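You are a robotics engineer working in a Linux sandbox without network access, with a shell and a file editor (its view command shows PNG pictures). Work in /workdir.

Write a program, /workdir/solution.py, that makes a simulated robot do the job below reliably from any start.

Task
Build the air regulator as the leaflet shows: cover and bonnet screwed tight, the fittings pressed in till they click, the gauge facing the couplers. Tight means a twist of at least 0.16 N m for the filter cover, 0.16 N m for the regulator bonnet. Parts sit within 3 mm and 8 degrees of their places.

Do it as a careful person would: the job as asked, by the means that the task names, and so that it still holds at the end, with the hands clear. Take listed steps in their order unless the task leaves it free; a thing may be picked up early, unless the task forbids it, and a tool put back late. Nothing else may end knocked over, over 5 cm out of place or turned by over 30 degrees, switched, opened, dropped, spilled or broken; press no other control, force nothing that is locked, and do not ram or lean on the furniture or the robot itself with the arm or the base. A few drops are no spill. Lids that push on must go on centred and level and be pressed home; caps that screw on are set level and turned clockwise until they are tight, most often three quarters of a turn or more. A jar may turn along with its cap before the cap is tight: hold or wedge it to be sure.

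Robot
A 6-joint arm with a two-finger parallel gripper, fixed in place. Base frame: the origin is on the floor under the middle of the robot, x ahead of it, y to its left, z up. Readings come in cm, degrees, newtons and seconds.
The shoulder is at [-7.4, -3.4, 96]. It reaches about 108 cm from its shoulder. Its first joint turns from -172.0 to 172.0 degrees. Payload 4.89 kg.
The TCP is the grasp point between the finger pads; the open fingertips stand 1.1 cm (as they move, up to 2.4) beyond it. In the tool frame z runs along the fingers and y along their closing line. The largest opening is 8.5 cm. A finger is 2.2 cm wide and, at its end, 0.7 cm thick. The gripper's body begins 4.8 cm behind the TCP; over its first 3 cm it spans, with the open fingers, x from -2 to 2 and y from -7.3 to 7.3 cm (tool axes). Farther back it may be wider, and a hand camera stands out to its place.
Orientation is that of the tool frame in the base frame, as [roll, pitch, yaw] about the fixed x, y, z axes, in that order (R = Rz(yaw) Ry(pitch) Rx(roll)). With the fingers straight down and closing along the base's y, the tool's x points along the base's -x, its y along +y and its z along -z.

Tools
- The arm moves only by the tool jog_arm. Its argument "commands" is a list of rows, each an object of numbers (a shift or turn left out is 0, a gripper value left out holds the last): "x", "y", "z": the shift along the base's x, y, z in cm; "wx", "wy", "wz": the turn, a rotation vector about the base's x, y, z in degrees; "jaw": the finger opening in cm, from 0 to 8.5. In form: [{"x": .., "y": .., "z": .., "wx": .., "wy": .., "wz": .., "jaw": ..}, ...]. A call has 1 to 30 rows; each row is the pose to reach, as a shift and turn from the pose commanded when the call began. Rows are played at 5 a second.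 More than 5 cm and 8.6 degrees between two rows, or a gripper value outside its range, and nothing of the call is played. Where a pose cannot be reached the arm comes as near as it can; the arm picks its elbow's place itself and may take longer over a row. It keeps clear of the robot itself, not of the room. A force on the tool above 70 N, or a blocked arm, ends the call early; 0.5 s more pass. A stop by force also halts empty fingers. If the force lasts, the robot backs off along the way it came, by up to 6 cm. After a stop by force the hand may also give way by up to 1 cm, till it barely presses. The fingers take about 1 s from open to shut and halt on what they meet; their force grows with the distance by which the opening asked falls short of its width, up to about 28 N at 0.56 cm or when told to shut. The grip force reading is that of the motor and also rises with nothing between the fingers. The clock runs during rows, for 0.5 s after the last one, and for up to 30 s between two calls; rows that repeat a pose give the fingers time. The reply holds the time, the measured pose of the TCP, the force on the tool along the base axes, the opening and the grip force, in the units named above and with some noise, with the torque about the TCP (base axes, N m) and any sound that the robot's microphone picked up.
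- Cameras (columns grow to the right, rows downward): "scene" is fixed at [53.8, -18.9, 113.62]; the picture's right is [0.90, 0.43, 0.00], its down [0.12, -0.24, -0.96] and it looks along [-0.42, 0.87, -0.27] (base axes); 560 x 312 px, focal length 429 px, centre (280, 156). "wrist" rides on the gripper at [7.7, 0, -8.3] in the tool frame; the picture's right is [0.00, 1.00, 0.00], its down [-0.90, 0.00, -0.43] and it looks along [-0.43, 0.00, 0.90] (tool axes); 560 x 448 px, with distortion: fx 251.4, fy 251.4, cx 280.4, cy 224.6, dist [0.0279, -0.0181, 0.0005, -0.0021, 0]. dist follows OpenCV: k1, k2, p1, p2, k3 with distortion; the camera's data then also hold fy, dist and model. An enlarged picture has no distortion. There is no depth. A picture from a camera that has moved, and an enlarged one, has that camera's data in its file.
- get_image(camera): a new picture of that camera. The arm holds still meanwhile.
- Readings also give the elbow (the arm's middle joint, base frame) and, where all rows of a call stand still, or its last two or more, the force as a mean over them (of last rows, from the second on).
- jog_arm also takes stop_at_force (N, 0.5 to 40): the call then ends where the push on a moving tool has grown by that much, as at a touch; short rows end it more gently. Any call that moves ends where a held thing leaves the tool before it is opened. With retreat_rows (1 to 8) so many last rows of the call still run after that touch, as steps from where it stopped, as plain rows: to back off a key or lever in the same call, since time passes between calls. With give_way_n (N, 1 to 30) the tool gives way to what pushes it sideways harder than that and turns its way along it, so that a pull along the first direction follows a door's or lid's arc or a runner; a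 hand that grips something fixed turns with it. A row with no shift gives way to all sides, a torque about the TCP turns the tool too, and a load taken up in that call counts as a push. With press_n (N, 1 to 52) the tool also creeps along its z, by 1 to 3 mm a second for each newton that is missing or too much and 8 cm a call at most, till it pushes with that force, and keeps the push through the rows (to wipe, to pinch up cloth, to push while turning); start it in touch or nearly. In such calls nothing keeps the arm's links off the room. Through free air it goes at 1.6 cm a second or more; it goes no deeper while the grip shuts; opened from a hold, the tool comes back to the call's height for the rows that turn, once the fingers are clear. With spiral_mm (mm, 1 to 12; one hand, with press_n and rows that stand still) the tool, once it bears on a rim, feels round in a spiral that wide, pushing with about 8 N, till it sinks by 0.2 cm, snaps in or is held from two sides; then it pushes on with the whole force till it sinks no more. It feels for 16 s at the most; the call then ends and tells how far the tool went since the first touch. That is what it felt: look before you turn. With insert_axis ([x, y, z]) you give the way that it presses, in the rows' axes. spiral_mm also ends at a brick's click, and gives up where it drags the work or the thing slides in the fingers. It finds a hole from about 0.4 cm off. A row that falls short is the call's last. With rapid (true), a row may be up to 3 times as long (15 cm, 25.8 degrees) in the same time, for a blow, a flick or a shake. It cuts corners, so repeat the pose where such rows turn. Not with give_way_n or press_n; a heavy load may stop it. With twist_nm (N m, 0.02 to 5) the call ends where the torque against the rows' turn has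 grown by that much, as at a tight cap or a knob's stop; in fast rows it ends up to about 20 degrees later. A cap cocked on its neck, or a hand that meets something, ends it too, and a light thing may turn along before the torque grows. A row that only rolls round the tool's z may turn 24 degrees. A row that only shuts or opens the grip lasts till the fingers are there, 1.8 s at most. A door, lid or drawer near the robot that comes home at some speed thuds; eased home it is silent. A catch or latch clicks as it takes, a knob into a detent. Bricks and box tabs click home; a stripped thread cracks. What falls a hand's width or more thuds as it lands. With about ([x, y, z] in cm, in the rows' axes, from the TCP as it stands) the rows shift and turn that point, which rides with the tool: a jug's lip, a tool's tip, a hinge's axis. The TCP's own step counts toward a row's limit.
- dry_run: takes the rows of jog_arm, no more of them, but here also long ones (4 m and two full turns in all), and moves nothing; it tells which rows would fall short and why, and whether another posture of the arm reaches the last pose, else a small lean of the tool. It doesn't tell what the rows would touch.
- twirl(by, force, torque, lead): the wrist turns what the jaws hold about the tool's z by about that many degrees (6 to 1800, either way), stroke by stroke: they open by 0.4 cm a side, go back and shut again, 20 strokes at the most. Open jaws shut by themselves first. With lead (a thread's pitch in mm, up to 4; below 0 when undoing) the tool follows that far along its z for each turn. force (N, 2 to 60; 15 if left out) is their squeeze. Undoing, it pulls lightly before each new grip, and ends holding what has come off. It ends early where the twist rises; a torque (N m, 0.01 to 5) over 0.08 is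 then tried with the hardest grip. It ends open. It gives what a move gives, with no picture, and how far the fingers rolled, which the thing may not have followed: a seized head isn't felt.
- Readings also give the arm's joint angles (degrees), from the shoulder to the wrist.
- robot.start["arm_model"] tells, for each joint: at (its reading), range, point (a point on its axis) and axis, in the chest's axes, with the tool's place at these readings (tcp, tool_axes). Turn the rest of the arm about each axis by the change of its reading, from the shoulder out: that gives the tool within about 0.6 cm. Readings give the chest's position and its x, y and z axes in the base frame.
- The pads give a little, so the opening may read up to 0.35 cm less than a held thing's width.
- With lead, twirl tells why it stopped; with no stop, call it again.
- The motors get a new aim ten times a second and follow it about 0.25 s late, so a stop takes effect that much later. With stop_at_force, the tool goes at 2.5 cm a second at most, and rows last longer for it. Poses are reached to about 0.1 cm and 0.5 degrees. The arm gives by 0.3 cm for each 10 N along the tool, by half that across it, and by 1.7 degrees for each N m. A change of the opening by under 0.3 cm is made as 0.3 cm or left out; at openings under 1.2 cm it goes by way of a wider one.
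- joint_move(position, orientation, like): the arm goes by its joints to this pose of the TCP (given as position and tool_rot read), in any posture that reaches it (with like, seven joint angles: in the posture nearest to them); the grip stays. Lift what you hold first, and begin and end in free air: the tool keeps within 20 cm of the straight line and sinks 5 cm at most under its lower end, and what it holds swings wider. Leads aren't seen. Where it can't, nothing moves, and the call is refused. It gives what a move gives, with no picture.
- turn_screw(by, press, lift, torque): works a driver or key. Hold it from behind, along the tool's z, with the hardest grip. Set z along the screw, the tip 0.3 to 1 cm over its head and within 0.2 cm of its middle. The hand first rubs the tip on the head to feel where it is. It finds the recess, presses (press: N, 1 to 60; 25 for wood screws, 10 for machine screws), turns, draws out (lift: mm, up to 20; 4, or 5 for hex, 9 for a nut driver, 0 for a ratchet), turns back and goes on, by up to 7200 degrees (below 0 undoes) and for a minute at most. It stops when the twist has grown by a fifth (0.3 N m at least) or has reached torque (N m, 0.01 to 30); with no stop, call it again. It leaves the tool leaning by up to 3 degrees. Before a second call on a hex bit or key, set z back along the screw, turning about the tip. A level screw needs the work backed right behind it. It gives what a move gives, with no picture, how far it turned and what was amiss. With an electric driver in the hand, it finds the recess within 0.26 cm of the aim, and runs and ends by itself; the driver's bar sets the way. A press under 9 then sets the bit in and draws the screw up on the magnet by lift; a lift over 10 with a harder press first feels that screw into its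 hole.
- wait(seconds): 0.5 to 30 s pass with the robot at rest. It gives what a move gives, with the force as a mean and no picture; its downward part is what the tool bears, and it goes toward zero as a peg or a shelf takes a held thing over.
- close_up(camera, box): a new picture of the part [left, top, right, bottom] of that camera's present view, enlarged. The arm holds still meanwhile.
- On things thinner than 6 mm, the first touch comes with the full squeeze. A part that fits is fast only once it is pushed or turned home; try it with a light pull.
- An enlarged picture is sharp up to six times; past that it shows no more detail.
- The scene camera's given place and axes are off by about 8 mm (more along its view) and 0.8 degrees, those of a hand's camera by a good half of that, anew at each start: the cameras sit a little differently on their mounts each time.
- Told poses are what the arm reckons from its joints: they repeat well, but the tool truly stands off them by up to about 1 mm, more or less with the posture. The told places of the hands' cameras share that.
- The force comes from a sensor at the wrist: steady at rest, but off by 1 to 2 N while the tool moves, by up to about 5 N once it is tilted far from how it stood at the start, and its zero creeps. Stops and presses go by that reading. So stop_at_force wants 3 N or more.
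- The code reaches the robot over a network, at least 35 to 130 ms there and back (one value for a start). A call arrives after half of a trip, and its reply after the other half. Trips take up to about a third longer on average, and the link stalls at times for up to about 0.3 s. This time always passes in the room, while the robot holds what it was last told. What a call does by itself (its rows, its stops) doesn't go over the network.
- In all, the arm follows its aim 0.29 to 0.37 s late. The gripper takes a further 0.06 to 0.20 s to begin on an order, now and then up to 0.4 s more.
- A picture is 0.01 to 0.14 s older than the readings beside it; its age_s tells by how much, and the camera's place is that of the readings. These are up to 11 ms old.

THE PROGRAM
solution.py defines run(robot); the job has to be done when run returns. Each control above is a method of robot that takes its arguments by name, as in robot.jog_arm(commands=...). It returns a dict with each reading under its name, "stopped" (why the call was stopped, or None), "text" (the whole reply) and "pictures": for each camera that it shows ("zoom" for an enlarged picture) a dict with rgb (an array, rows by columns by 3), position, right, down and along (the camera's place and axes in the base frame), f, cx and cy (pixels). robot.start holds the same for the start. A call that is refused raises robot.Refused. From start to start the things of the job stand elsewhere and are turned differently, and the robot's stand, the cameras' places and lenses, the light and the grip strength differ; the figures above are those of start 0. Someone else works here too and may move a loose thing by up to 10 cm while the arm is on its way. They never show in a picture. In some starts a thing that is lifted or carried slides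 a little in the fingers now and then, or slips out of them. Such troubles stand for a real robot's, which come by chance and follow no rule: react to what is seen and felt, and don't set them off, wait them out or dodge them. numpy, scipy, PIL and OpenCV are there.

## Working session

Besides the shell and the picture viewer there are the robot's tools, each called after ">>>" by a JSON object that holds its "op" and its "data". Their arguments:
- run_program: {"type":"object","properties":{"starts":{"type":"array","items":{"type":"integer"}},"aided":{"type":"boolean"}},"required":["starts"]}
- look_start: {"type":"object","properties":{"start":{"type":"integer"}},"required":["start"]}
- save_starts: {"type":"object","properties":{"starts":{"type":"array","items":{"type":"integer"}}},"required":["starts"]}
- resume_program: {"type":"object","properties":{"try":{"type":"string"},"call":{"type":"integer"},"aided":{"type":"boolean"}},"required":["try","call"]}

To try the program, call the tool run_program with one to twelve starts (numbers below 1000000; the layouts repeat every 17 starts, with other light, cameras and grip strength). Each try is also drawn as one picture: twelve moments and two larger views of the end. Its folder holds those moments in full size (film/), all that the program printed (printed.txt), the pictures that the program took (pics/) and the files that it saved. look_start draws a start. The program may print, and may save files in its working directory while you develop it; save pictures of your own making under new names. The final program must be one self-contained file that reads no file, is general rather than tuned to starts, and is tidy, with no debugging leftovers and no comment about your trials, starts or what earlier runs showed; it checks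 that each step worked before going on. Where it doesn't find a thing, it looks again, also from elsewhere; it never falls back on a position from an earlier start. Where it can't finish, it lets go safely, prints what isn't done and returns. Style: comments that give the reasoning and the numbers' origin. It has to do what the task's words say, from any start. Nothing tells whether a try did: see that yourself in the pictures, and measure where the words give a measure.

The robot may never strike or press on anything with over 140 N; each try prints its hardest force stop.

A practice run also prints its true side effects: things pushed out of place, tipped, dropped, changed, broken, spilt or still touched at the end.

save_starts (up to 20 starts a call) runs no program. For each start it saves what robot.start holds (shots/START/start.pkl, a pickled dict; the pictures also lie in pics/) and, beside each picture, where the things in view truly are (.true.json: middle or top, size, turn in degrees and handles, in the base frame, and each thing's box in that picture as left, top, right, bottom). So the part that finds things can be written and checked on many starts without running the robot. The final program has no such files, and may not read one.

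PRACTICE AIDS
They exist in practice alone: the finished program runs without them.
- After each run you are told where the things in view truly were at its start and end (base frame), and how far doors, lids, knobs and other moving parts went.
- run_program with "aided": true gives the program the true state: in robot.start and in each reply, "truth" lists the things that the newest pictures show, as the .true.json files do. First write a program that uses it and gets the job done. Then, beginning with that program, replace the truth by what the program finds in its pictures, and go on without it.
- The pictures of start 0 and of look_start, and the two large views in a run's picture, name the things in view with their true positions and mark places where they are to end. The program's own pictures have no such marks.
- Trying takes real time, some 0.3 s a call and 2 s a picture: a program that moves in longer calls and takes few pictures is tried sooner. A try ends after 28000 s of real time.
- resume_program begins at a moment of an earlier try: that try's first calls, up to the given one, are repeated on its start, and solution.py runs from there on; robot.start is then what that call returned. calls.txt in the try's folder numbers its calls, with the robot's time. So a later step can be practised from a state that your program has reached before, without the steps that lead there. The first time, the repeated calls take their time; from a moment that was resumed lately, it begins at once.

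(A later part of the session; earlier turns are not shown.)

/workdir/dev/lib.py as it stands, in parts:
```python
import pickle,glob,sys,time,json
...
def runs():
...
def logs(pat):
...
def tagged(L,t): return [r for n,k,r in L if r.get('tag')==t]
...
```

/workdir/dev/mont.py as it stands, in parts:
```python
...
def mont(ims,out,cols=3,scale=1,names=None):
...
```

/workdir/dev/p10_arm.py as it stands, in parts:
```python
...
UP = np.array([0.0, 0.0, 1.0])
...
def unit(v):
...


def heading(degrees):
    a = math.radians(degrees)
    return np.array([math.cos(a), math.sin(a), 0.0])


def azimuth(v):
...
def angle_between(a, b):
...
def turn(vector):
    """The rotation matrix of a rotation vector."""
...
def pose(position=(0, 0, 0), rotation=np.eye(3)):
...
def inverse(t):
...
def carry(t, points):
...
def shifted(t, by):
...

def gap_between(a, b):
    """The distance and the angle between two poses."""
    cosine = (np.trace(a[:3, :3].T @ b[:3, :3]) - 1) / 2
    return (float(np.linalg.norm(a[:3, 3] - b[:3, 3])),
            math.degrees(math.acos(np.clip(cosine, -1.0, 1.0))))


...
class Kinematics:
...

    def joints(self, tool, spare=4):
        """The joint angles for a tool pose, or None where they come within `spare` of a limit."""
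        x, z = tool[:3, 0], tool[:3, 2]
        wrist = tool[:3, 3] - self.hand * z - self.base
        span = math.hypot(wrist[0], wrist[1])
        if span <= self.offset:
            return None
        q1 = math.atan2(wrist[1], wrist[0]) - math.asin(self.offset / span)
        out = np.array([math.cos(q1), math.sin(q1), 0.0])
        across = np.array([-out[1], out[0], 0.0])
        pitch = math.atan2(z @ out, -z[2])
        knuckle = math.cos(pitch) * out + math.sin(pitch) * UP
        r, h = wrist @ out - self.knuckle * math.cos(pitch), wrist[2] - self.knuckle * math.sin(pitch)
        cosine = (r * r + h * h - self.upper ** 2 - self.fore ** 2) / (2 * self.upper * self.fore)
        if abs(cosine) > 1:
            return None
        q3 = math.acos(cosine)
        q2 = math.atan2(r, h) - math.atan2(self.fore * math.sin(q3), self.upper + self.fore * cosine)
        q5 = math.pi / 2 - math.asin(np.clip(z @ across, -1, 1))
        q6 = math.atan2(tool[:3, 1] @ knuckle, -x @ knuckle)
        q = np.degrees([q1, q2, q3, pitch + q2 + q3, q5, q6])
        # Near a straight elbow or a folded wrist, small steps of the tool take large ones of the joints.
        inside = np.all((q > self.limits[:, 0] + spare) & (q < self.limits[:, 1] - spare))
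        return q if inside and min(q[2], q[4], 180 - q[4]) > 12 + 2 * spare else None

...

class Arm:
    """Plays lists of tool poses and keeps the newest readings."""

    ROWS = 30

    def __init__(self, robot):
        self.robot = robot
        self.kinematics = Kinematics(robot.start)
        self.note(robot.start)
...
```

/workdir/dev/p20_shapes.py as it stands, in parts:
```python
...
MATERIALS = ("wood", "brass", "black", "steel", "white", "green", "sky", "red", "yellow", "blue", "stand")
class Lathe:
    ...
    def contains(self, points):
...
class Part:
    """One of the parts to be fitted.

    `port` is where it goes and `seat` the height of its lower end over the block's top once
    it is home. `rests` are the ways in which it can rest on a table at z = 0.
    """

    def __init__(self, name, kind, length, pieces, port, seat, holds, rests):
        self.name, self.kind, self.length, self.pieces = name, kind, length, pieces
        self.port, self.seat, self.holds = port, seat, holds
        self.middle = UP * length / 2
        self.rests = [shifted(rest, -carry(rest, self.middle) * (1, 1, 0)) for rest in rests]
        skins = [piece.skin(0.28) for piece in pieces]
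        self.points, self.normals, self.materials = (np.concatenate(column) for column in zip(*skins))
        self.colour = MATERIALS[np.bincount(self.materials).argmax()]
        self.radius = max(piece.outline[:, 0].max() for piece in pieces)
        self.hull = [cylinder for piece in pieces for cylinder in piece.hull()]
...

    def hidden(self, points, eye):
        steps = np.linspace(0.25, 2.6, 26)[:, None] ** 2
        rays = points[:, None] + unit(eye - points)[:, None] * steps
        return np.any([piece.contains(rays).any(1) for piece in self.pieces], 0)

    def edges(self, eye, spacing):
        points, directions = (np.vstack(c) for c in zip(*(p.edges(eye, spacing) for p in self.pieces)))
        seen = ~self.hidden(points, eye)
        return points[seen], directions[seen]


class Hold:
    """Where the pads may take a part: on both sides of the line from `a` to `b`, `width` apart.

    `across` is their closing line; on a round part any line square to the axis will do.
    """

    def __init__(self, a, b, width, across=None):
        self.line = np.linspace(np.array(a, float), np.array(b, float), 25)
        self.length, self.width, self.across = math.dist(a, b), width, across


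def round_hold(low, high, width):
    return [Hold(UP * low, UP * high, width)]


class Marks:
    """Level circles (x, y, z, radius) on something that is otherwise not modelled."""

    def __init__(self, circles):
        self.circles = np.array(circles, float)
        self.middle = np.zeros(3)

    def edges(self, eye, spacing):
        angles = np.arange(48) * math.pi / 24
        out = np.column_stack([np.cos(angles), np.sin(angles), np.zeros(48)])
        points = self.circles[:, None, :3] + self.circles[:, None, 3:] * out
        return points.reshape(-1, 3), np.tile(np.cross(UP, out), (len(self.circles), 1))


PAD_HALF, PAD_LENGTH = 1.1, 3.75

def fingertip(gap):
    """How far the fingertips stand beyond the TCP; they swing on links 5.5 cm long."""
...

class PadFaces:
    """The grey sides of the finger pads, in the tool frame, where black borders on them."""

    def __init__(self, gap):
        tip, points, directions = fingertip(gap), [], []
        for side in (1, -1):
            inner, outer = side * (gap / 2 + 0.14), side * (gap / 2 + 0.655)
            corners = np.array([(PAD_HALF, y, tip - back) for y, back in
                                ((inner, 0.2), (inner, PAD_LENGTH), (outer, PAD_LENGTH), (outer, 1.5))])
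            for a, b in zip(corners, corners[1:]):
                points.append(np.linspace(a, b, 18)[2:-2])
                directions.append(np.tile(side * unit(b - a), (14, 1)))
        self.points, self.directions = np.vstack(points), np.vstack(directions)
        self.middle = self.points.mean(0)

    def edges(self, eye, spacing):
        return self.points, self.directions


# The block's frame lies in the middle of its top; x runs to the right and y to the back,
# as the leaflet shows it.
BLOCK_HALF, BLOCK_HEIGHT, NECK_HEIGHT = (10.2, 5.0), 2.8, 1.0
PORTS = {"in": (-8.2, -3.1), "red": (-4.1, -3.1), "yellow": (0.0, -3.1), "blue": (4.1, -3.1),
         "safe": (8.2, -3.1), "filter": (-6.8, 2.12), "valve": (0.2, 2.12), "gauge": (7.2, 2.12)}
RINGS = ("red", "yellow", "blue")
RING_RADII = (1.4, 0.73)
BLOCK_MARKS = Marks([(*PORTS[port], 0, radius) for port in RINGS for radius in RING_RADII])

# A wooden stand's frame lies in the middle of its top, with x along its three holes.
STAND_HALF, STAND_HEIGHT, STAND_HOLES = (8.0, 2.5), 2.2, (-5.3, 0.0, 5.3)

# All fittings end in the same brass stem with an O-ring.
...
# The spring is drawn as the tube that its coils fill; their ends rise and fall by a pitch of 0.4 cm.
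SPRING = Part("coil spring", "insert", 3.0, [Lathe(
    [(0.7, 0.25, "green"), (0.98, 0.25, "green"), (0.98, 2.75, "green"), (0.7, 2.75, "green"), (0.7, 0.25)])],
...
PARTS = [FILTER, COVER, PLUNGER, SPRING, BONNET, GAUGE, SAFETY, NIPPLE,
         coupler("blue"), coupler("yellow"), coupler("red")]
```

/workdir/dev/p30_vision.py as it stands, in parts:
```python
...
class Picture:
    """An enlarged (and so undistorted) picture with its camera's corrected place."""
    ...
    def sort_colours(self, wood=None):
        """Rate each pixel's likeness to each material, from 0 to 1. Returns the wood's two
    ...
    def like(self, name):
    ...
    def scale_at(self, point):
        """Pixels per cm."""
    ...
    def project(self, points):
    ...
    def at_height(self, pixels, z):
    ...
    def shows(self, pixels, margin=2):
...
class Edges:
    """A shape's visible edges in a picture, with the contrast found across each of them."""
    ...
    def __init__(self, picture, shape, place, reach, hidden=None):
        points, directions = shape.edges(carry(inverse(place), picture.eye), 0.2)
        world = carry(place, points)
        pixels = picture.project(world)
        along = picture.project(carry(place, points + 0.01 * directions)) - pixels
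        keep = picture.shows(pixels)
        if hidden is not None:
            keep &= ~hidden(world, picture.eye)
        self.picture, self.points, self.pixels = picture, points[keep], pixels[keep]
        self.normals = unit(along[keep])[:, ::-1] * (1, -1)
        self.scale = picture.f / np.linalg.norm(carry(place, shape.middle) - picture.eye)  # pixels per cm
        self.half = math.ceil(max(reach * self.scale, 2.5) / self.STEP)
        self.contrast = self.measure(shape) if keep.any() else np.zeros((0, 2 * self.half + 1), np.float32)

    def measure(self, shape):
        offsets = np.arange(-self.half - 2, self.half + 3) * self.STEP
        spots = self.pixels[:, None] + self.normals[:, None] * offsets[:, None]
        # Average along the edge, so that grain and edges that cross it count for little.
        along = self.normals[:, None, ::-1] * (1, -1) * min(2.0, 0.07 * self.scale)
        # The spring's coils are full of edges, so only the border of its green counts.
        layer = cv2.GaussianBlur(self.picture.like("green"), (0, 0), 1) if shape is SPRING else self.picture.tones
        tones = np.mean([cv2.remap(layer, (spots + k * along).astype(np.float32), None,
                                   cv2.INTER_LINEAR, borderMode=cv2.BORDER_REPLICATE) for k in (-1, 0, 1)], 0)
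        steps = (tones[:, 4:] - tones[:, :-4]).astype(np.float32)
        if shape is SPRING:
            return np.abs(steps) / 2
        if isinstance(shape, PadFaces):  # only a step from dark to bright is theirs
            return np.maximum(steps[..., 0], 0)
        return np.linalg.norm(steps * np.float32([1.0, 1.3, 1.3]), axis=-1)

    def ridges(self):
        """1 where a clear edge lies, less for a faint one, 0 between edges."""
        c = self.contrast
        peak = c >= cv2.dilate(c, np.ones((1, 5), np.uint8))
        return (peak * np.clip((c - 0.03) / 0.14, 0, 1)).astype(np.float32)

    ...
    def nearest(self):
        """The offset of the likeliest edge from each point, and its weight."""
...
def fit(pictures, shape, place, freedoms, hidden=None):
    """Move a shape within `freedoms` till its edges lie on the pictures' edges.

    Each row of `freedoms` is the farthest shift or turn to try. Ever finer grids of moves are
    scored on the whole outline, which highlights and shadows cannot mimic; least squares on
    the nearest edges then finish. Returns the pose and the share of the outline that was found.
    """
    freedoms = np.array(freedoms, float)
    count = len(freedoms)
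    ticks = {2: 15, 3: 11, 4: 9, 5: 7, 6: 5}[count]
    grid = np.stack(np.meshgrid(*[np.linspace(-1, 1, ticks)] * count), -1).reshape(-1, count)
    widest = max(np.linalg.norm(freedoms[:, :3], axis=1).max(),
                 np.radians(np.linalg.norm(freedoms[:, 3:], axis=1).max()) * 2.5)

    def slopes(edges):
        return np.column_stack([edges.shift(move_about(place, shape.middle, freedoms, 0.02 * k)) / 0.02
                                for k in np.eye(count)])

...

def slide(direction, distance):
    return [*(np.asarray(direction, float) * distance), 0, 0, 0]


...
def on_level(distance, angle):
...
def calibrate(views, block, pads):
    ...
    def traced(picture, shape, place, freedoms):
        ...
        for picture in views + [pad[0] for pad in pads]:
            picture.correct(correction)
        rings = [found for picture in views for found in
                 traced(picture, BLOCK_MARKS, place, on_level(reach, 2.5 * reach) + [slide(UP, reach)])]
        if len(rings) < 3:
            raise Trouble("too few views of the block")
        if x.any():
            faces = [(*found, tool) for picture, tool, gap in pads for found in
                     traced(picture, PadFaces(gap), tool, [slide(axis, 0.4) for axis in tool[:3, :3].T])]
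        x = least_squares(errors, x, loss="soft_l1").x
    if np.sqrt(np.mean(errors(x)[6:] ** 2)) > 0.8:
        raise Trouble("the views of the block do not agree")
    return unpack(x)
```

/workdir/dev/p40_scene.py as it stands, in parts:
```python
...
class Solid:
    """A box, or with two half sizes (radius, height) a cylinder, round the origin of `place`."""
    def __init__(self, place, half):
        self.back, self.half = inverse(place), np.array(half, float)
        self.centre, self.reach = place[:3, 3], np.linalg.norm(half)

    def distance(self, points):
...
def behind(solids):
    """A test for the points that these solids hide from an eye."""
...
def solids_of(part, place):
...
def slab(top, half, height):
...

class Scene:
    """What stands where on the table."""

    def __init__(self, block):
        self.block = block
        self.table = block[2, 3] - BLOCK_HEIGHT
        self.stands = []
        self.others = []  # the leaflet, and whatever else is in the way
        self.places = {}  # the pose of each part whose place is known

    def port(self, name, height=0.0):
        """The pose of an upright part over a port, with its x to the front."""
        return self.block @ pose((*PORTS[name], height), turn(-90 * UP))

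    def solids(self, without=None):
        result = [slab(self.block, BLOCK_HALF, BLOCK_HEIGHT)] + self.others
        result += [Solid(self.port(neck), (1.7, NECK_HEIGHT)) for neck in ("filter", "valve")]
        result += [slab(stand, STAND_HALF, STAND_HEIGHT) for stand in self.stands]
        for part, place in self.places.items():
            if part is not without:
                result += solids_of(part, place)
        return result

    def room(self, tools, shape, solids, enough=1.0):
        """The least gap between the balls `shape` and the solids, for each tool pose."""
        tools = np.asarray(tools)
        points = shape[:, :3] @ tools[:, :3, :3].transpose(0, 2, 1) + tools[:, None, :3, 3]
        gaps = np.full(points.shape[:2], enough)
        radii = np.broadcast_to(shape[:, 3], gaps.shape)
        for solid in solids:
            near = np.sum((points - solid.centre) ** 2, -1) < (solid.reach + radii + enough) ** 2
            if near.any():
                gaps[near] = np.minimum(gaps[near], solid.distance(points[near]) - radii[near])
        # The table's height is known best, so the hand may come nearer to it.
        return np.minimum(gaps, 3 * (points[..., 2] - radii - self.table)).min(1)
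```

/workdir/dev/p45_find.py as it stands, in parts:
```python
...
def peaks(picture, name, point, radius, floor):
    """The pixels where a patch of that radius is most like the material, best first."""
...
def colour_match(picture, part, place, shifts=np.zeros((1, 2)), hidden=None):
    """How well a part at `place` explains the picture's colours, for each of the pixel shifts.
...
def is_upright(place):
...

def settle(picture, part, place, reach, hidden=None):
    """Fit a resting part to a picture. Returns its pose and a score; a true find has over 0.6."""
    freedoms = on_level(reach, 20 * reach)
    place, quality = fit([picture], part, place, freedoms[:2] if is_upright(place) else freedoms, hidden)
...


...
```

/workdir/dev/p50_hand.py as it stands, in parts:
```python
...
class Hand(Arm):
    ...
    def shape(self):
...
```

View /tmp/a.png

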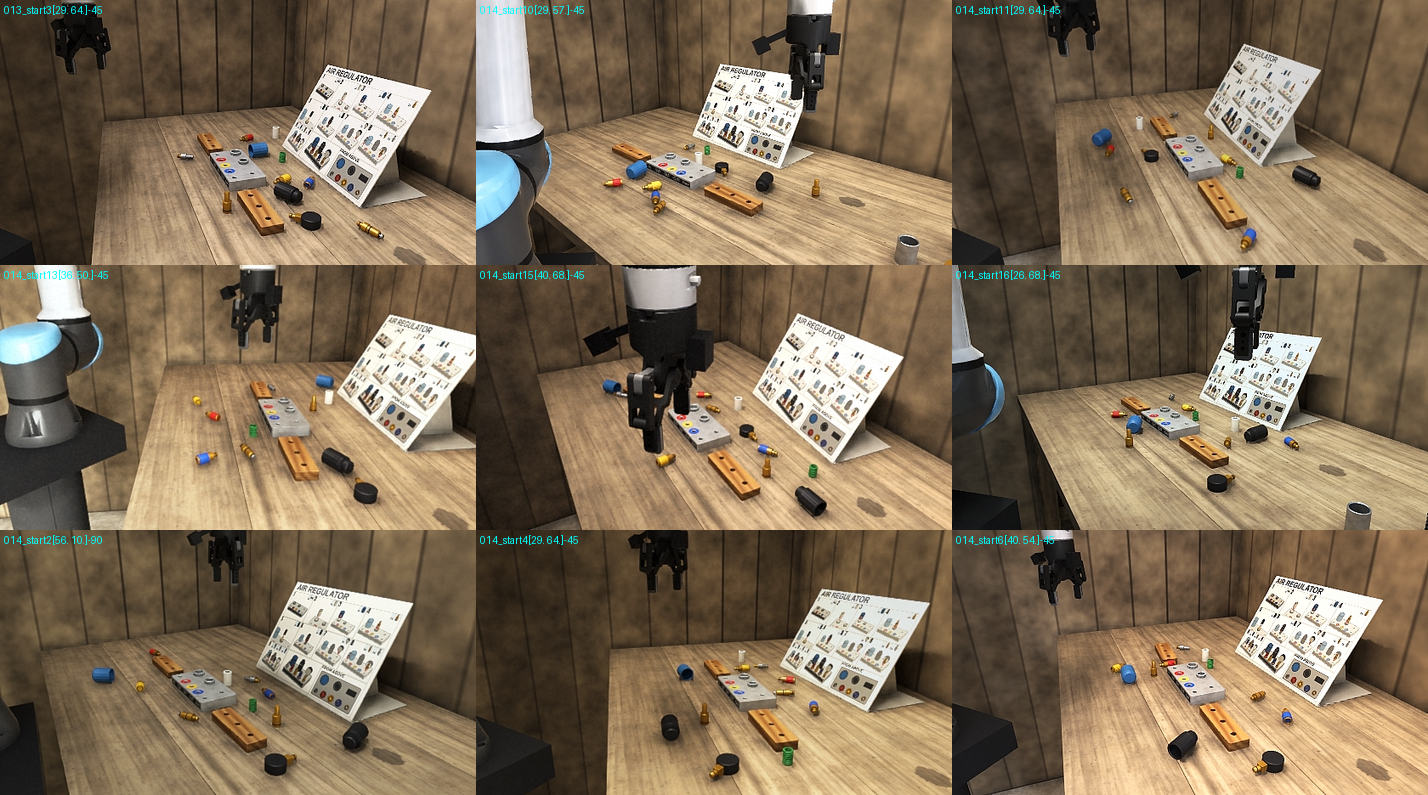

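```bash
cd /workdir/dev; python - <<'EOF'
s=open('p10_arm.py').read()
a=s.index('    def joints(self, tool, spare=4):'); b=s.index('class Arm:')
s=s[:a]+'''    def solve(self, tools):
        """The joint angles for each tool pose, and how many degrees they have to spare."""
        tools = np.asarray(tools)
        x, y, z, position = tools[:, :3].transpose(2, 0, 1)
        wrist = position - self.hand * z - self.base
        span = np.maximum(np.hypot(wrist[:, 0], wrist[:, 1]), self.offset)
        q1 = np.arctan2(wrist[:, 1], wrist[:, 0]) - np.arcsin(self.offset / span)
        out = np.column_stack([np.cos(q1), np.sin(q1), 0 * q1])
        pitch = np.arctan2(dot(z, out), -z[:, 2])
        knuckle = np.cos(pitch)[:, None] * out + np.sin(pitch)[:, None] * UP
        first = wrist - self.knuckle * knuckle
        r, h = dot(first, out), first[:, 2]
        cosine = (r * r + h * h - self.upper ** 2 - self.fore ** 2) / (2 * self.upper * self.fore)
        q3 = np.arccos(np.clip(cosine, -1, 1))
        q2 = np.arctan2(r, h) - np.arctan2(self.fore * np.sin(q3), self.upper + self.fore * np.cos(q3))
        q5 = np.arccos(np.clip(dot(z, np.cross(UP, out)), -1, 1))
        q6 = np.arctan2(dot(y, knuckle), -dot(x, knuckle))
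        q = np.degrees(np.column_stack([q1, q2, q3, pitch + q2 + q3, q5, q6]))
        spare = np.minimum(q - self.limits[:, 0], self.limits[:, 1] - q).min(1)
        # Near a straight elbow or a folded wrist, small steps of the tool take large ones of the joints.
        return q, np.minimum(spare, (np.min([q[:, 2], q[:, 4], 180 - q[:, 4]], 0) - 12) / 2)

    def links(self, q):
        """For rows of joint angles: the elbow, the forearm's end, and the axes of the three wrist joints."""
        q1, q2, q3, q4, q5, _ = np.radians(q).T[..., None]
        out = np.hstack([np.cos(q1), np.sin(q1), 0 * q1])
        across = np.cross(UP, out)
        elbow = self.base + self.upper * (np.sin(q2) * out + np.cos(q2) * UP)
        end = elbow + self.fore * (np.sin(q2 + q3) * out + np.cos(q2 + q3) * UP)
        knuckle = np.cos(q4 - q2 - q3) * out + np.sin(q4 - q2 - q3) * UP
        return elbow, end, across, knuckle, np.sin(q5) * np.cross(across, knuckle) + np.cos(q5) * across

    def rotations(self, q):
        """The tool's rotation for rows of joint angles."""
        *_, knuckle, z = self.links(q)
        q6 = np.radians(q[:, 5:])
        x = -np.cos(q6) * knuckle - np.sin(q6) * np.cross(z, knuckle)
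        return np.stack([x, np.cross(z, x), z], -1)

    def housings(self, q):
        """The centres of balls of radius 5.5 cm that cover the forearm's end and the wrist's housings."""
        elbow, end, across, knuckle, _ = self.links(q)
        corner = end + self.offset * across
        return np.stack([end - 3 * across, (end + corner) / 2, corner - 3 * knuckle, corner + 3 * knuckle,
                         end + 0.2 * (elbow - end), end + 0.4 * (elbow - end)], 1)


'''+s[b:]
s=s.replace('''def heading(degrees):''','''def dot(a, b):
    return np.sum(a * b, -1)


def heading(degrees):''')
s=s.replace('''def gap_between(a, b):''','''def spins(t, step):
    """The pose turned about its own z, all the way round."""
    return np.array([t @ pose(rotation=turn(UP * angle)) for angle in range(0, 360, step)])


def gap_between(a, b):''')
open('p10_arm.py','w').write(s)

s=open('p20_shapes.py').read()
s=s.replace('''        return points[seen], directions[seen]


class Hold:''','''        return points[seen], directions[seen]


class Coil(Part):
    """A spring is full of edges, so only the border of its colour is traced."""

    def edges(self, eye, spacing):
        points, directions = super().edges(eye, spacing)
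        rays = unit(points - eye)
        sides = 0.12 * unit(np.cross(directions, rays))
        along = np.linspace(-4, 4, 81)[:, None, None] * rays
        right, left = (self.pieces[0].contains(points + k * sides + along).any(0) for k in (1, -1))
        border = right != left
        return points[border], np.where(right[:, None], directions, -directions)[border]

    def layer(self, picture):
        return cv2.GaussianBlur(picture.like(self.colour), (0, 0), 1) / 2


class Hold:''')
s=s.replace('''    def hidden(self, points, eye):
        steps''','''    def hidden(self, points, eye):
        steps''')
s=s.replace('SPRING = Part(','SPRING = Coil(')
a=s.index('class Marks:'); b=s.index('PAD_HALF, PAD_LENGTH =')
s=s[:a]+'''class Lines:
    """Fixed edges: points, and the edge's direction at each.

    With a `layer`, an edge is a rise in that layer of a picture, from its right to its left.
    """

    def __init__(self, points, directions, layer=None):
        self.points, self.directions, self.layer = points, directions, layer
        self.middle = points.mean(0)

    def edges(self, eye, spacing):
        return self.points, self.directions


def marks(circles, half=None):
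    """Level circles (x, y, z, radius), and a rectangle with those half sizes round them."""
    circles, out = np.array(circles, float), np.array([heading(7.5 * k) for k in range(48)])
    points = [(circles[:, None, :3] + circles[:, None, 3:] * out).reshape(-1, 3)]
    directions = [np.tile(np.cross(UP, out), (len(circles), 1))]
    for along, side in itertools.product((0, 1), (1, -1)) if half else ():
        steps = np.arange(0.6 - half[along], half[along] - 0.6, 0.3)
        points.append(np.outer(steps, np.eye(3)[along]) + side * half[1 - along] * np.eye(3)[1 - along])
        directions.append(np.tile(np.eye(3)[along], (len(steps), 1)))
    return Lines(np.vstack(points), np.vstack(directions))


'''+s[b:]
a=s.index('class PadFaces:'); b=s.index("# The block's frame lies")
s=s[:a]+'''def pad_faces(gap):
    """The grey sides of the finger pads, in the tool frame, where black borders on them."""
    tip, points, directions = fingertip(gap), [], []
    for side in (1, -1):
        inner, outer = side * (gap / 2 + 0.14), side * (gap / 2 + 0.655)
        corners = np.array([(PAD_HALF, y, tip - back) for y, back in
                            ((inner, 0.2), (inner, PAD_LENGTH), (outer, PAD_LENGTH), (outer, 1.5))])
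        for a, b in zip(corners, corners[1:]):
            points.append(np.linspace(a, b, 18)[2:-2])
            directions.append(np.tile(side * unit(b - a), (14, 1)))
    return Lines(np.vstack(points), np.vstack(directions), lambda picture: picture.tones[..., 0])


'''+s[b:]
s=s.replace('''RING_RADII = (1.4, 0.73)
BLOCK_MARKS = Marks([(*PORTS[port], 0, radius) for port in RINGS for radius in RING_RADII])
''','''NECKS = {"filter": (1.55, 1.36), "valve": (1.35, 1.15)}  # the radii of their top faces
RING_CIRCLES = [(*PORTS[port], 0, radius) for port in RINGS for radius in (1.4, 0.73)]
RING_MARKS = marks(RING_CIRCLES)
BLOCK_MARKS = marks(RING_CIRCLES + [(*PORTS[port], 0, 0.62) for port in ("in", "safe", "gauge")]
                    + [(*PORTS[port], NECK_HEIGHT, radius) for port in NECKS for radius in NECKS[port]],
                    BLOCK_HALF)
''')
s=s.replace('''STAND_HALF, STAND_HEIGHT, STAND_HOLES = (8.0, 2.5), 2.2, (-5.3, 0.0, 5.3)
''','''STAND_HALF, STAND_HEIGHT = (8.0, 2.5), 2.2
# The leaflet is an A3 card that leans back on a prop.
LEAFLET_HALF, LEAFLET_LEAN, LEAFLET_DEPTH = (21.0, 14.85), 27.0, 19.3
''')
s=s.replace('''    `port` is where it goes and `seat` the height of its lower end over the block's top once
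    it is home. `rests` are the ways in which it can rest on a table at z = 0.
    """
''','''    `port` is where it goes and `seat` the height of its lower end over the block's top once
    it is home. `rests` are the ways in which it can rest on a table at z = 0, the usual one first.
    """

    layer = None
''')
open('p20_shapes.py','w').write(s)

s=open('p30_vision.py').read()
a=s.index("        # The spring's coils are full"); b=s.index('    def ridges(self):')
s=s[:a]+'''        layer = self.picture.tones if shape.layer is None else shape.layer(self.picture)
        values = np.mean([cv2.remap(layer, (spots + k * along).astype(np.float32), None,
                                    cv2.INTER_LINEAR, borderMode=cv2.BORDER_REPLICATE) for k in (-1, 0, 1)], 0)
        steps = (values[:, 4:] - values[:, :-4]).astype(np.float32)
        if shape.layer is None:
            return np.linalg.norm(steps * np.float32([1.0, 1.3, 1.3]), axis=-1)
        return np.maximum(steps, 0)

'''+s[b:]
s=s.replace('self.picture, self.points, self.pixels = picture, points[keep], pixels[keep]','self.picture, self.pixels = picture, pixels[keep]\n        self.points, self.directions = points[keep], directions[keep]')
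s=s.replace('BLOCK_MARKS','RING_MARKS').replace('PadFaces(gap)','pad_faces(gap)')
s=s.replace('ticks = {2: 15,','ticks = {1: 21, 2: 15,')
s=s.replace('''def slide(direction, distance):''','''def trace(picture, shape, place, hidden):
    """The shape's clear edges exactly as this picture shows them.

    Fitted to a later picture from the same side, they tell how far the thing has moved, free of
    the small faults of the drawn shape.
    """
    edges = Edges(picture, shape, place, 0.08, hidden)
    if len(edges.points) < 30:
        return None
    offsets, weights = edges.nearest()
    local = carry(inverse(picture.camera) @ place, edges.points)
    local[:, :2] += edges.normals * (offsets * local[:, 2] / picture.f)[:, None]
    points, clear = carry(inverse(place) @ picture.camera, local), weights > 0.7
    return Lines(points[clear], edges.directions[clear], shape.layer) if clear.sum() >= 30 else None


def slide(direction, distance):''')
open('p30_vision.py','w').write(s)

s=open('p40_scene.py').read()
a=s.index('class Scene:')
s=s[:a]+'''class Scene:
    """What stands where on the table."""

    def __init__(self, block):
        self.block = block
        self.table = block[2, 3] - BLOCK_HEIGHT
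        self.surroundings = []  # the stands, the leaflet and the bounds of the workplace
        self.places = {}  # the pose of each part whose place is known
        self.fitted = set()  # the parts that sit in their ports

    def port(self, name, height=0.0):
        """The pose of an upright part over a port, with its x to the front."""
        return self.block @ pose((*PORTS[name], height), turn(-90 * UP))

    def over_block(self, place):
        return place[2, 3] - self.block[2, 3]

    def move_block(self, block):
        for part in self.fitted:
            self.places[part] = block @ inverse(self.block) @ self.places[part]
        self.block = block

    def on_block(self, without=None):
        return [solid for part in self.fitted if part is not without
                for solid in solids_of(part, self.places[part])]

    def fixed(self, without=None):
        """Everything but the loose parts."""
        necks = [Solid(self.port(neck), (radii[0] + 0.1, NECK_HEIGHT)) for neck, radii in NECKS.items()]
        return [slab(self.block, BLOCK_HALF, BLOCK_HEIGHT)] + necks + self.on_block(without) + self.surroundings

    def solids(self, without=None):
        return self.fixed(without) + [solid for part, place in self.places.items()
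                                      if part is not without and part not in self.fitted
                                      for solid in solids_of(part, place)]


def clearance(points, radii, solids, enough):
    """The least gap between each row of balls and the solids, up to `enough`."""
    gaps = np.full(points.shape[:2], float(enough))
    radii = np.broadcast_to(radii, gaps.shape)
    centres = points.mean(1)
    spans = (np.linalg.norm(points - centres[:, None], axis=-1) + radii).max(1)
    for solid in solids:
        near = solid.distance(centres) < spans + enough
        if near.any():
            gaps[near] = np.minimum(gaps[near], solid.distance(points[near]) - radii[near])
    return gaps.min(1)
'''
s=s.replace('''        self.centre, self.reach = place[:3, 3], np.linalg.norm(half)
''','')
open('p40_scene.py','w').write(s)

s=open('p45_find.py').read()
s=s.replace('BLOCK_MARKS','RING_MARKS')
a=s.index('def settle(')
s=s[:a]+'''def in_view(picture, part, place, hidden):
    """Whether nearly all of a part at `place` would show in the picture."""
    points = carry(place, part.points[::9])
    return np.mean(picture.shows(picture.project(points)) & ~hidden(points, picture.eye)) > 0.8


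def rate(pictures, part, place, quality, hidden):
    """A fitted part's score from its colours and its edges; a true find has 0.6 to 0.9."""
    return 0.65 * np.mean([colour_match(p, part, place, hidden=hidden)[0] for p in pictures]) + 0.35 * quality


def settle(pictures, part, place, reach, hidden):
    """Fit a resting part to the pictures that show it. Returns its pose and its score."""
    pictures = [p for p in pictures if p.shows(p.project(carry(place, part.middle)), 10)] or pictures
    pictures = [p for p in pictures if in_view(p, part, place, hidden)] or pictures
    freedoms = on_level(reach, 20 * reach)
    place, quality = fit(pictures, part, place, freedoms[:2] if is_upright(place) else freedoms, hidden)
    return place, rate(pictures, part, place, quality, hidden)


def guesses(picture, part, floor, hidden):
    """Rough poses, with their colour match, of a part that rests at the height `floor`."""
    seeds = peaks(picture, part.colour, picture.at_height(picture.centre, floor), 0.55 * part.radius, 0.4)
    seeds = seeds[~hidden(picture.at_height(seeds, floor + part.radius), picture.eye)][:8]
    core = part.points[part.materials == MATERIALS.index(part.colour)].mean(0)
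    steps = np.array(list(itertools.product(np.linspace(-1.2, 1.2, 9), repeat=2)))
    for seed, rest in itertools.product(seeds, part.rests):
        height = floor + carry(rest, core)[2]
        spot = picture.at_height(seed, height)
        shifts = steps * picture.scale_at(spot)
        for yaw in range(0, 360, 360 if is_upright(rest) else 15):
            place = pose(rotation=turn(UP * yaw)) @ rest
            place = shifted(place, spot - carry(place, core))
            scores = colour_match(picture, part, place, shifts)
            moved = picture.at_height(seed + shifts[scores.argmax()], height) - spot
            yield scores.max(), shifted(place, moved), rest is part.rests[0]


def sightings(pictures, part, floor, hidden):
    """The scores and the poses in which the pictures may show a resting part."""
    tried = []
    for picture in pictures:
        for score, place, usual in sorted(guesses(picture, part, floor, hidden), key=lambda guess: -guess[0]):
            if score > 0.4 and not any(math.dist(carry(place, part.middle), carry(other, part.middle)) < 1.2
                                       and angle_between(place[:3, 2], other[:3, 2]) < 40
                                       and place[2, 0] * other[2, 0] >= 0 for _, other, _ in tried):
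                tried.append((score, place, usual))
    for _, place, usual in sorted(tried, key=lambda guess: -guess[0])[:10]:
        place, score = settle(pictures, part, place, 0.5, hidden)
        # From one side, a part in an odd posture can pass for another one.
        yield score - (0 if usual else 0.05), place


def take_stock(scene, pictures, hiders):
    """Bring the places of the loose parts up to date. Returns the parts that were seen."""
    hidden, claims = behind(scene.fixed() + hiders), []
    loose = [part for part in PARTS if part not in scene.fitted]
    for part in loose:
        claims += [(score, part, place, True) for score, place in sightings(pictures, part, scene.table, hidden)]
        known = scene.places.pop(part, None)
        if known is not None:
            place, score = settle(pictures, part, known, 0.4, hidden)
            claims.append((score, part, place, True))
            if not any(in_view(picture, part, known, hidden) for picture in pictures):
                claims.append((0.75, part, known, False))  # out of sight, it is taken to have stayed
    seen, taken = set(), []
    for score, part, place, sighted in sorted(claims, key=lambda claim: -claim[0]):
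        points = carry(place, part.points[::5])
        if (score > 0.5 and part not in scene.places
                and not any(np.mean(solid.distance(points) < -0.05) > 0.08 for solid in taken)):
            scene.places[part] = place
            taken += solids_of(part, place)
            seen |= {part} if sighted else set()
    return seen


class TableMap:
    """The pictures of the table, laid out flat round the block."""

    CELL, HALF = 0.25, (56, 40)

    def __init__(self, pictures, block):
        self.pictures = pictures
        self.corner = block @ pose((-self.HALF[0], -self.HALF[1], -BLOCK_HEIGHT))
        x, y = np.meshgrid(*(np.arange(0, 2 * half, self.CELL) for half in self.HALF))
        self.points = carry(self.corner, np.dstack([x, y, 0 * x]))

    def layer(self, material, height):
        """The likeness to a material, for things of that height; 0 where nothing was seen."""
        total, weights = 0.0, 1e-6
        for picture in self.pictures:
            pixels = picture.project(self.points + UP * height).astype(np.float32)
            weight = picture.shows(pixels) / np.sum((self.points - picture.eye)[..., :2] ** 2 + 50, -1) ** 2 * 1e6
            total = total + weight * cv2.remap(picture.like(material), pixels, None, cv2.INTER_LINEAR)
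            weights = weights + weight
        return np.float32(total / weights)

    def rectangles(self, layer, half, yaws, open_back=False):
        """The poses and scores of rectangles that are filled and have an empty border, best first."""
        steps = np.arange(-int((half[0] + 2) / self.CELL), int((half[0] + 2) / self.CELL) + 1) * self.CELL
        grid = np.dstack([*np.meshgrid(steps, steps), np.zeros((len(steps),) * 2)])
        scores = []
        for yaw in yaws:
            x, y, _ = np.moveaxis(grid @ turn(UP * yaw), -1, 0)
            beyond = np.maximum(np.abs(x) - half[0], np.abs(y) - half[1])
            inside, border = beyond < 0, (beyond >= 0) & (beyond < 1.2) & ((y < half[1]) | (not open_back))
            scores.append(cv2.filter2D(layer, -1, np.float32(inside / inside.sum() - border / border.sum())))
        best, turns = np.max(scores, 0), np.argmax(scores, 0)
        while True:
            cell = np.unravel_index(best.argmax(), best.shape)
            place = pose(self.points[cell], turn(UP * yaws[turns[cell]]) @ self.corner[:3, :3])
            yield place, best[cell]
            best[Solid(place, (half[0] + 2, half[1] + 2, 1)).distance(self.points) < 0] = -1

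    def stands(self):
        found = self.rectangles(self.layer("stand", STAND_HEIGHT), STAND_HALF, np.arange(0, 180, 3))
        return [slab(shifted(place, UP * STAND_HEIGHT), np.add(STAND_HALF, 0.15), STAND_HEIGHT)
                for place, score in itertools.islice(found, 3) if score > 0.35]

    def leaflet(self):
        """The middle of the white card's lower edge, with y to its back; or None."""
        strip = (LEAFLET_HALF[0], 0.75)
        place, score = next(self.rectangles(self.layer("white", 0), strip, np.arange(-24, 24.1, 1.5), True))
        return place @ pose((0, -strip[1], 0)) if score > 0.35 else None
'''
open('p45_find.py','w').write(s)
EOF
cat > e10.py <<'EOF'
from lib import *
out={}; ims=[]
for name,L in logs('01[34]_*'):
    I=L[0][2]
    if 'T' not in I: continue
    B=I['block2']; S=Scene(B); T=I['T']; t0=time.time()
    wood=Picture(tagged(L,'over')[-1]['pictures']['zoom']).sort_colours(); P=[]
    for r in tagged(L,'survey'):
        p=Picture(r['pictures']['zoom'],I['correction']); p.sort_colours(wood); P.append(p)
    M=TableMap(P,B); st=list(itertools.islice(M.rectangles(M.layer("stand", STAND_HEIGHT), STAND_HALF, np.arange(0, 180, 3)),3))
    lf=list(itertools.islice(M.rectangles(M.layer("white", 0), (21,.75), np.arange(-24, 24.1, 1.5), True),2)); t=T['leaflet']
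    tr={tuple(x['centre']):x['yaw'] for n,k,r in L for x in r.get('truth') or [] if x['name']=='wooden stand'}
    print(name,'%.1fs'%(time.time()-t0),[(p[:2,3].round(1).tolist(),round(azimuth(p[:3,0])),round(float(s),2)) for p,s in st],tr)
    E=M.leaflet(); print('     leaflet',[round(float(s),2) for p,s in lf],carry(inverse(E),t['centre']).round(1),round(azimuth(E[:3,0])-t['yaw'],1))
    ims.append(np.uint8(255*np.dstack([M.layer('stand',2.2),M.layer('white',0),M.layer('wood',0)*.6])[::-1]))
mont(ims,'/tmp/a.png',cols=3)
EOF
rm -f /tmp/a.png; python e10.py
```

```text
013_start3 2.4s [([43.4, 47.0], 132, 0.79), ([11.6, 78.8], -45, 0.76), ([50.1, 39.6], 132, 0.22)] {(43.5, 47.0, 75.1): -45.0, (11.7, 78.8, 75.1): -45.0}
     leaflet [0.91, 0.41] [ 0.1  9.9 13.3] -0.0
014_start10 2.3s [([43.4, 39.8], 132, 0.79), ([11.5, 71.6], 132, 0.76), ([36.6, 47.2], 132, 0.22)] {(43.5, 40.0, 75.1): -45.0, (11.7, 71.8, 75.1): -45.0}
     leaflet [0.86, 0.38] [ 0.2  9.6 13.3] -0.4
014_start11 2.2s [([43.2, 46.8], 132, 0.78), ([11.4, 78.7], 132, 0.75), ([18.8, 77.9], 45, 0.22)] {(43.5, 47.0, 75.1): -45.0, (11.7, 78.8, 75.1): -45.0}
     leaflet [0.82, 0.38] [ 0.1  9.8 13.3] 0.5
014_start13 2.2s [([50.5, 32.9], -45, 0.77), ([18.4, 64.5], 132, 0.76), ([57.2, 25.5], 132, 0.23)] {(18.7, 64.7, 75.1): -45.0, (50.6, 32.9, 75.1): -45.0}
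     leaflet [0.88, 0.44] [ 0.2  9.8 13.3] 0.2
014_start15 1.9s [([16.3, 80.5], -27, 0.81), ([54.0, 50.4], -42, 0.8), ([46.2, 50.8], 45, 0.21)] {(16.3, 80.8, 75.1): -26.0, (54.1, 50.6, 75.1): -45.0}
     leaflet [0.89, 0.37] [-0.1  9.7 13.3] -0.1
014_start16 1.8s [([40.1, 50.6], 132, 0.79), ([8.1, 82.3], -42, 0.78), ([15.5, 75.5], -42, 0.21)] {(40.0, 50.6, 75.1): -45.0, (8.1, 82.4, 75.1): -45.0}
     leaflet [0.82, 0.37] [ 0.1  9.4 13.3] 0.9
014_start2 2.1s [([53.8, -12.4], -90, 0.8), ([53.7, 32.6], 87, 0.76), ([53.6, -2.4], -87, 0.22)] {(54.0, 32.5, 75.1): -90.0, (54.0, -12.5, 75.1): -90.0}
     leaflet [0.81, 0.37] [ 0.1  9.6 13.3] 0.7
014_start4 2.0s [([43.4, 47.0], 132, 0.79), ([11.6, 78.8], -42, 0.76), ([35.7, 47.3], 45, 0.22)] {(43.5, 47.0, 75.1): -45.0, (11.7, 78.8, 75.1): -45.0}
     leaflet [0.82, 0.38] [-0.4  9.7 13.2] -0.5
014_start6 1.9s [([21.3, 70.7], 129, 0.83), ([54.2, 36.4], 132, 0.77), ([60.9, 29.0], 129, 0.21)] {(21.3, 70.8, 75.1): -50.0, (54.1, 36.4, 75.1): -45.0}
     leaflet [0.87, 0.38] [ 0.1  9.5 13.3] -0.6
```

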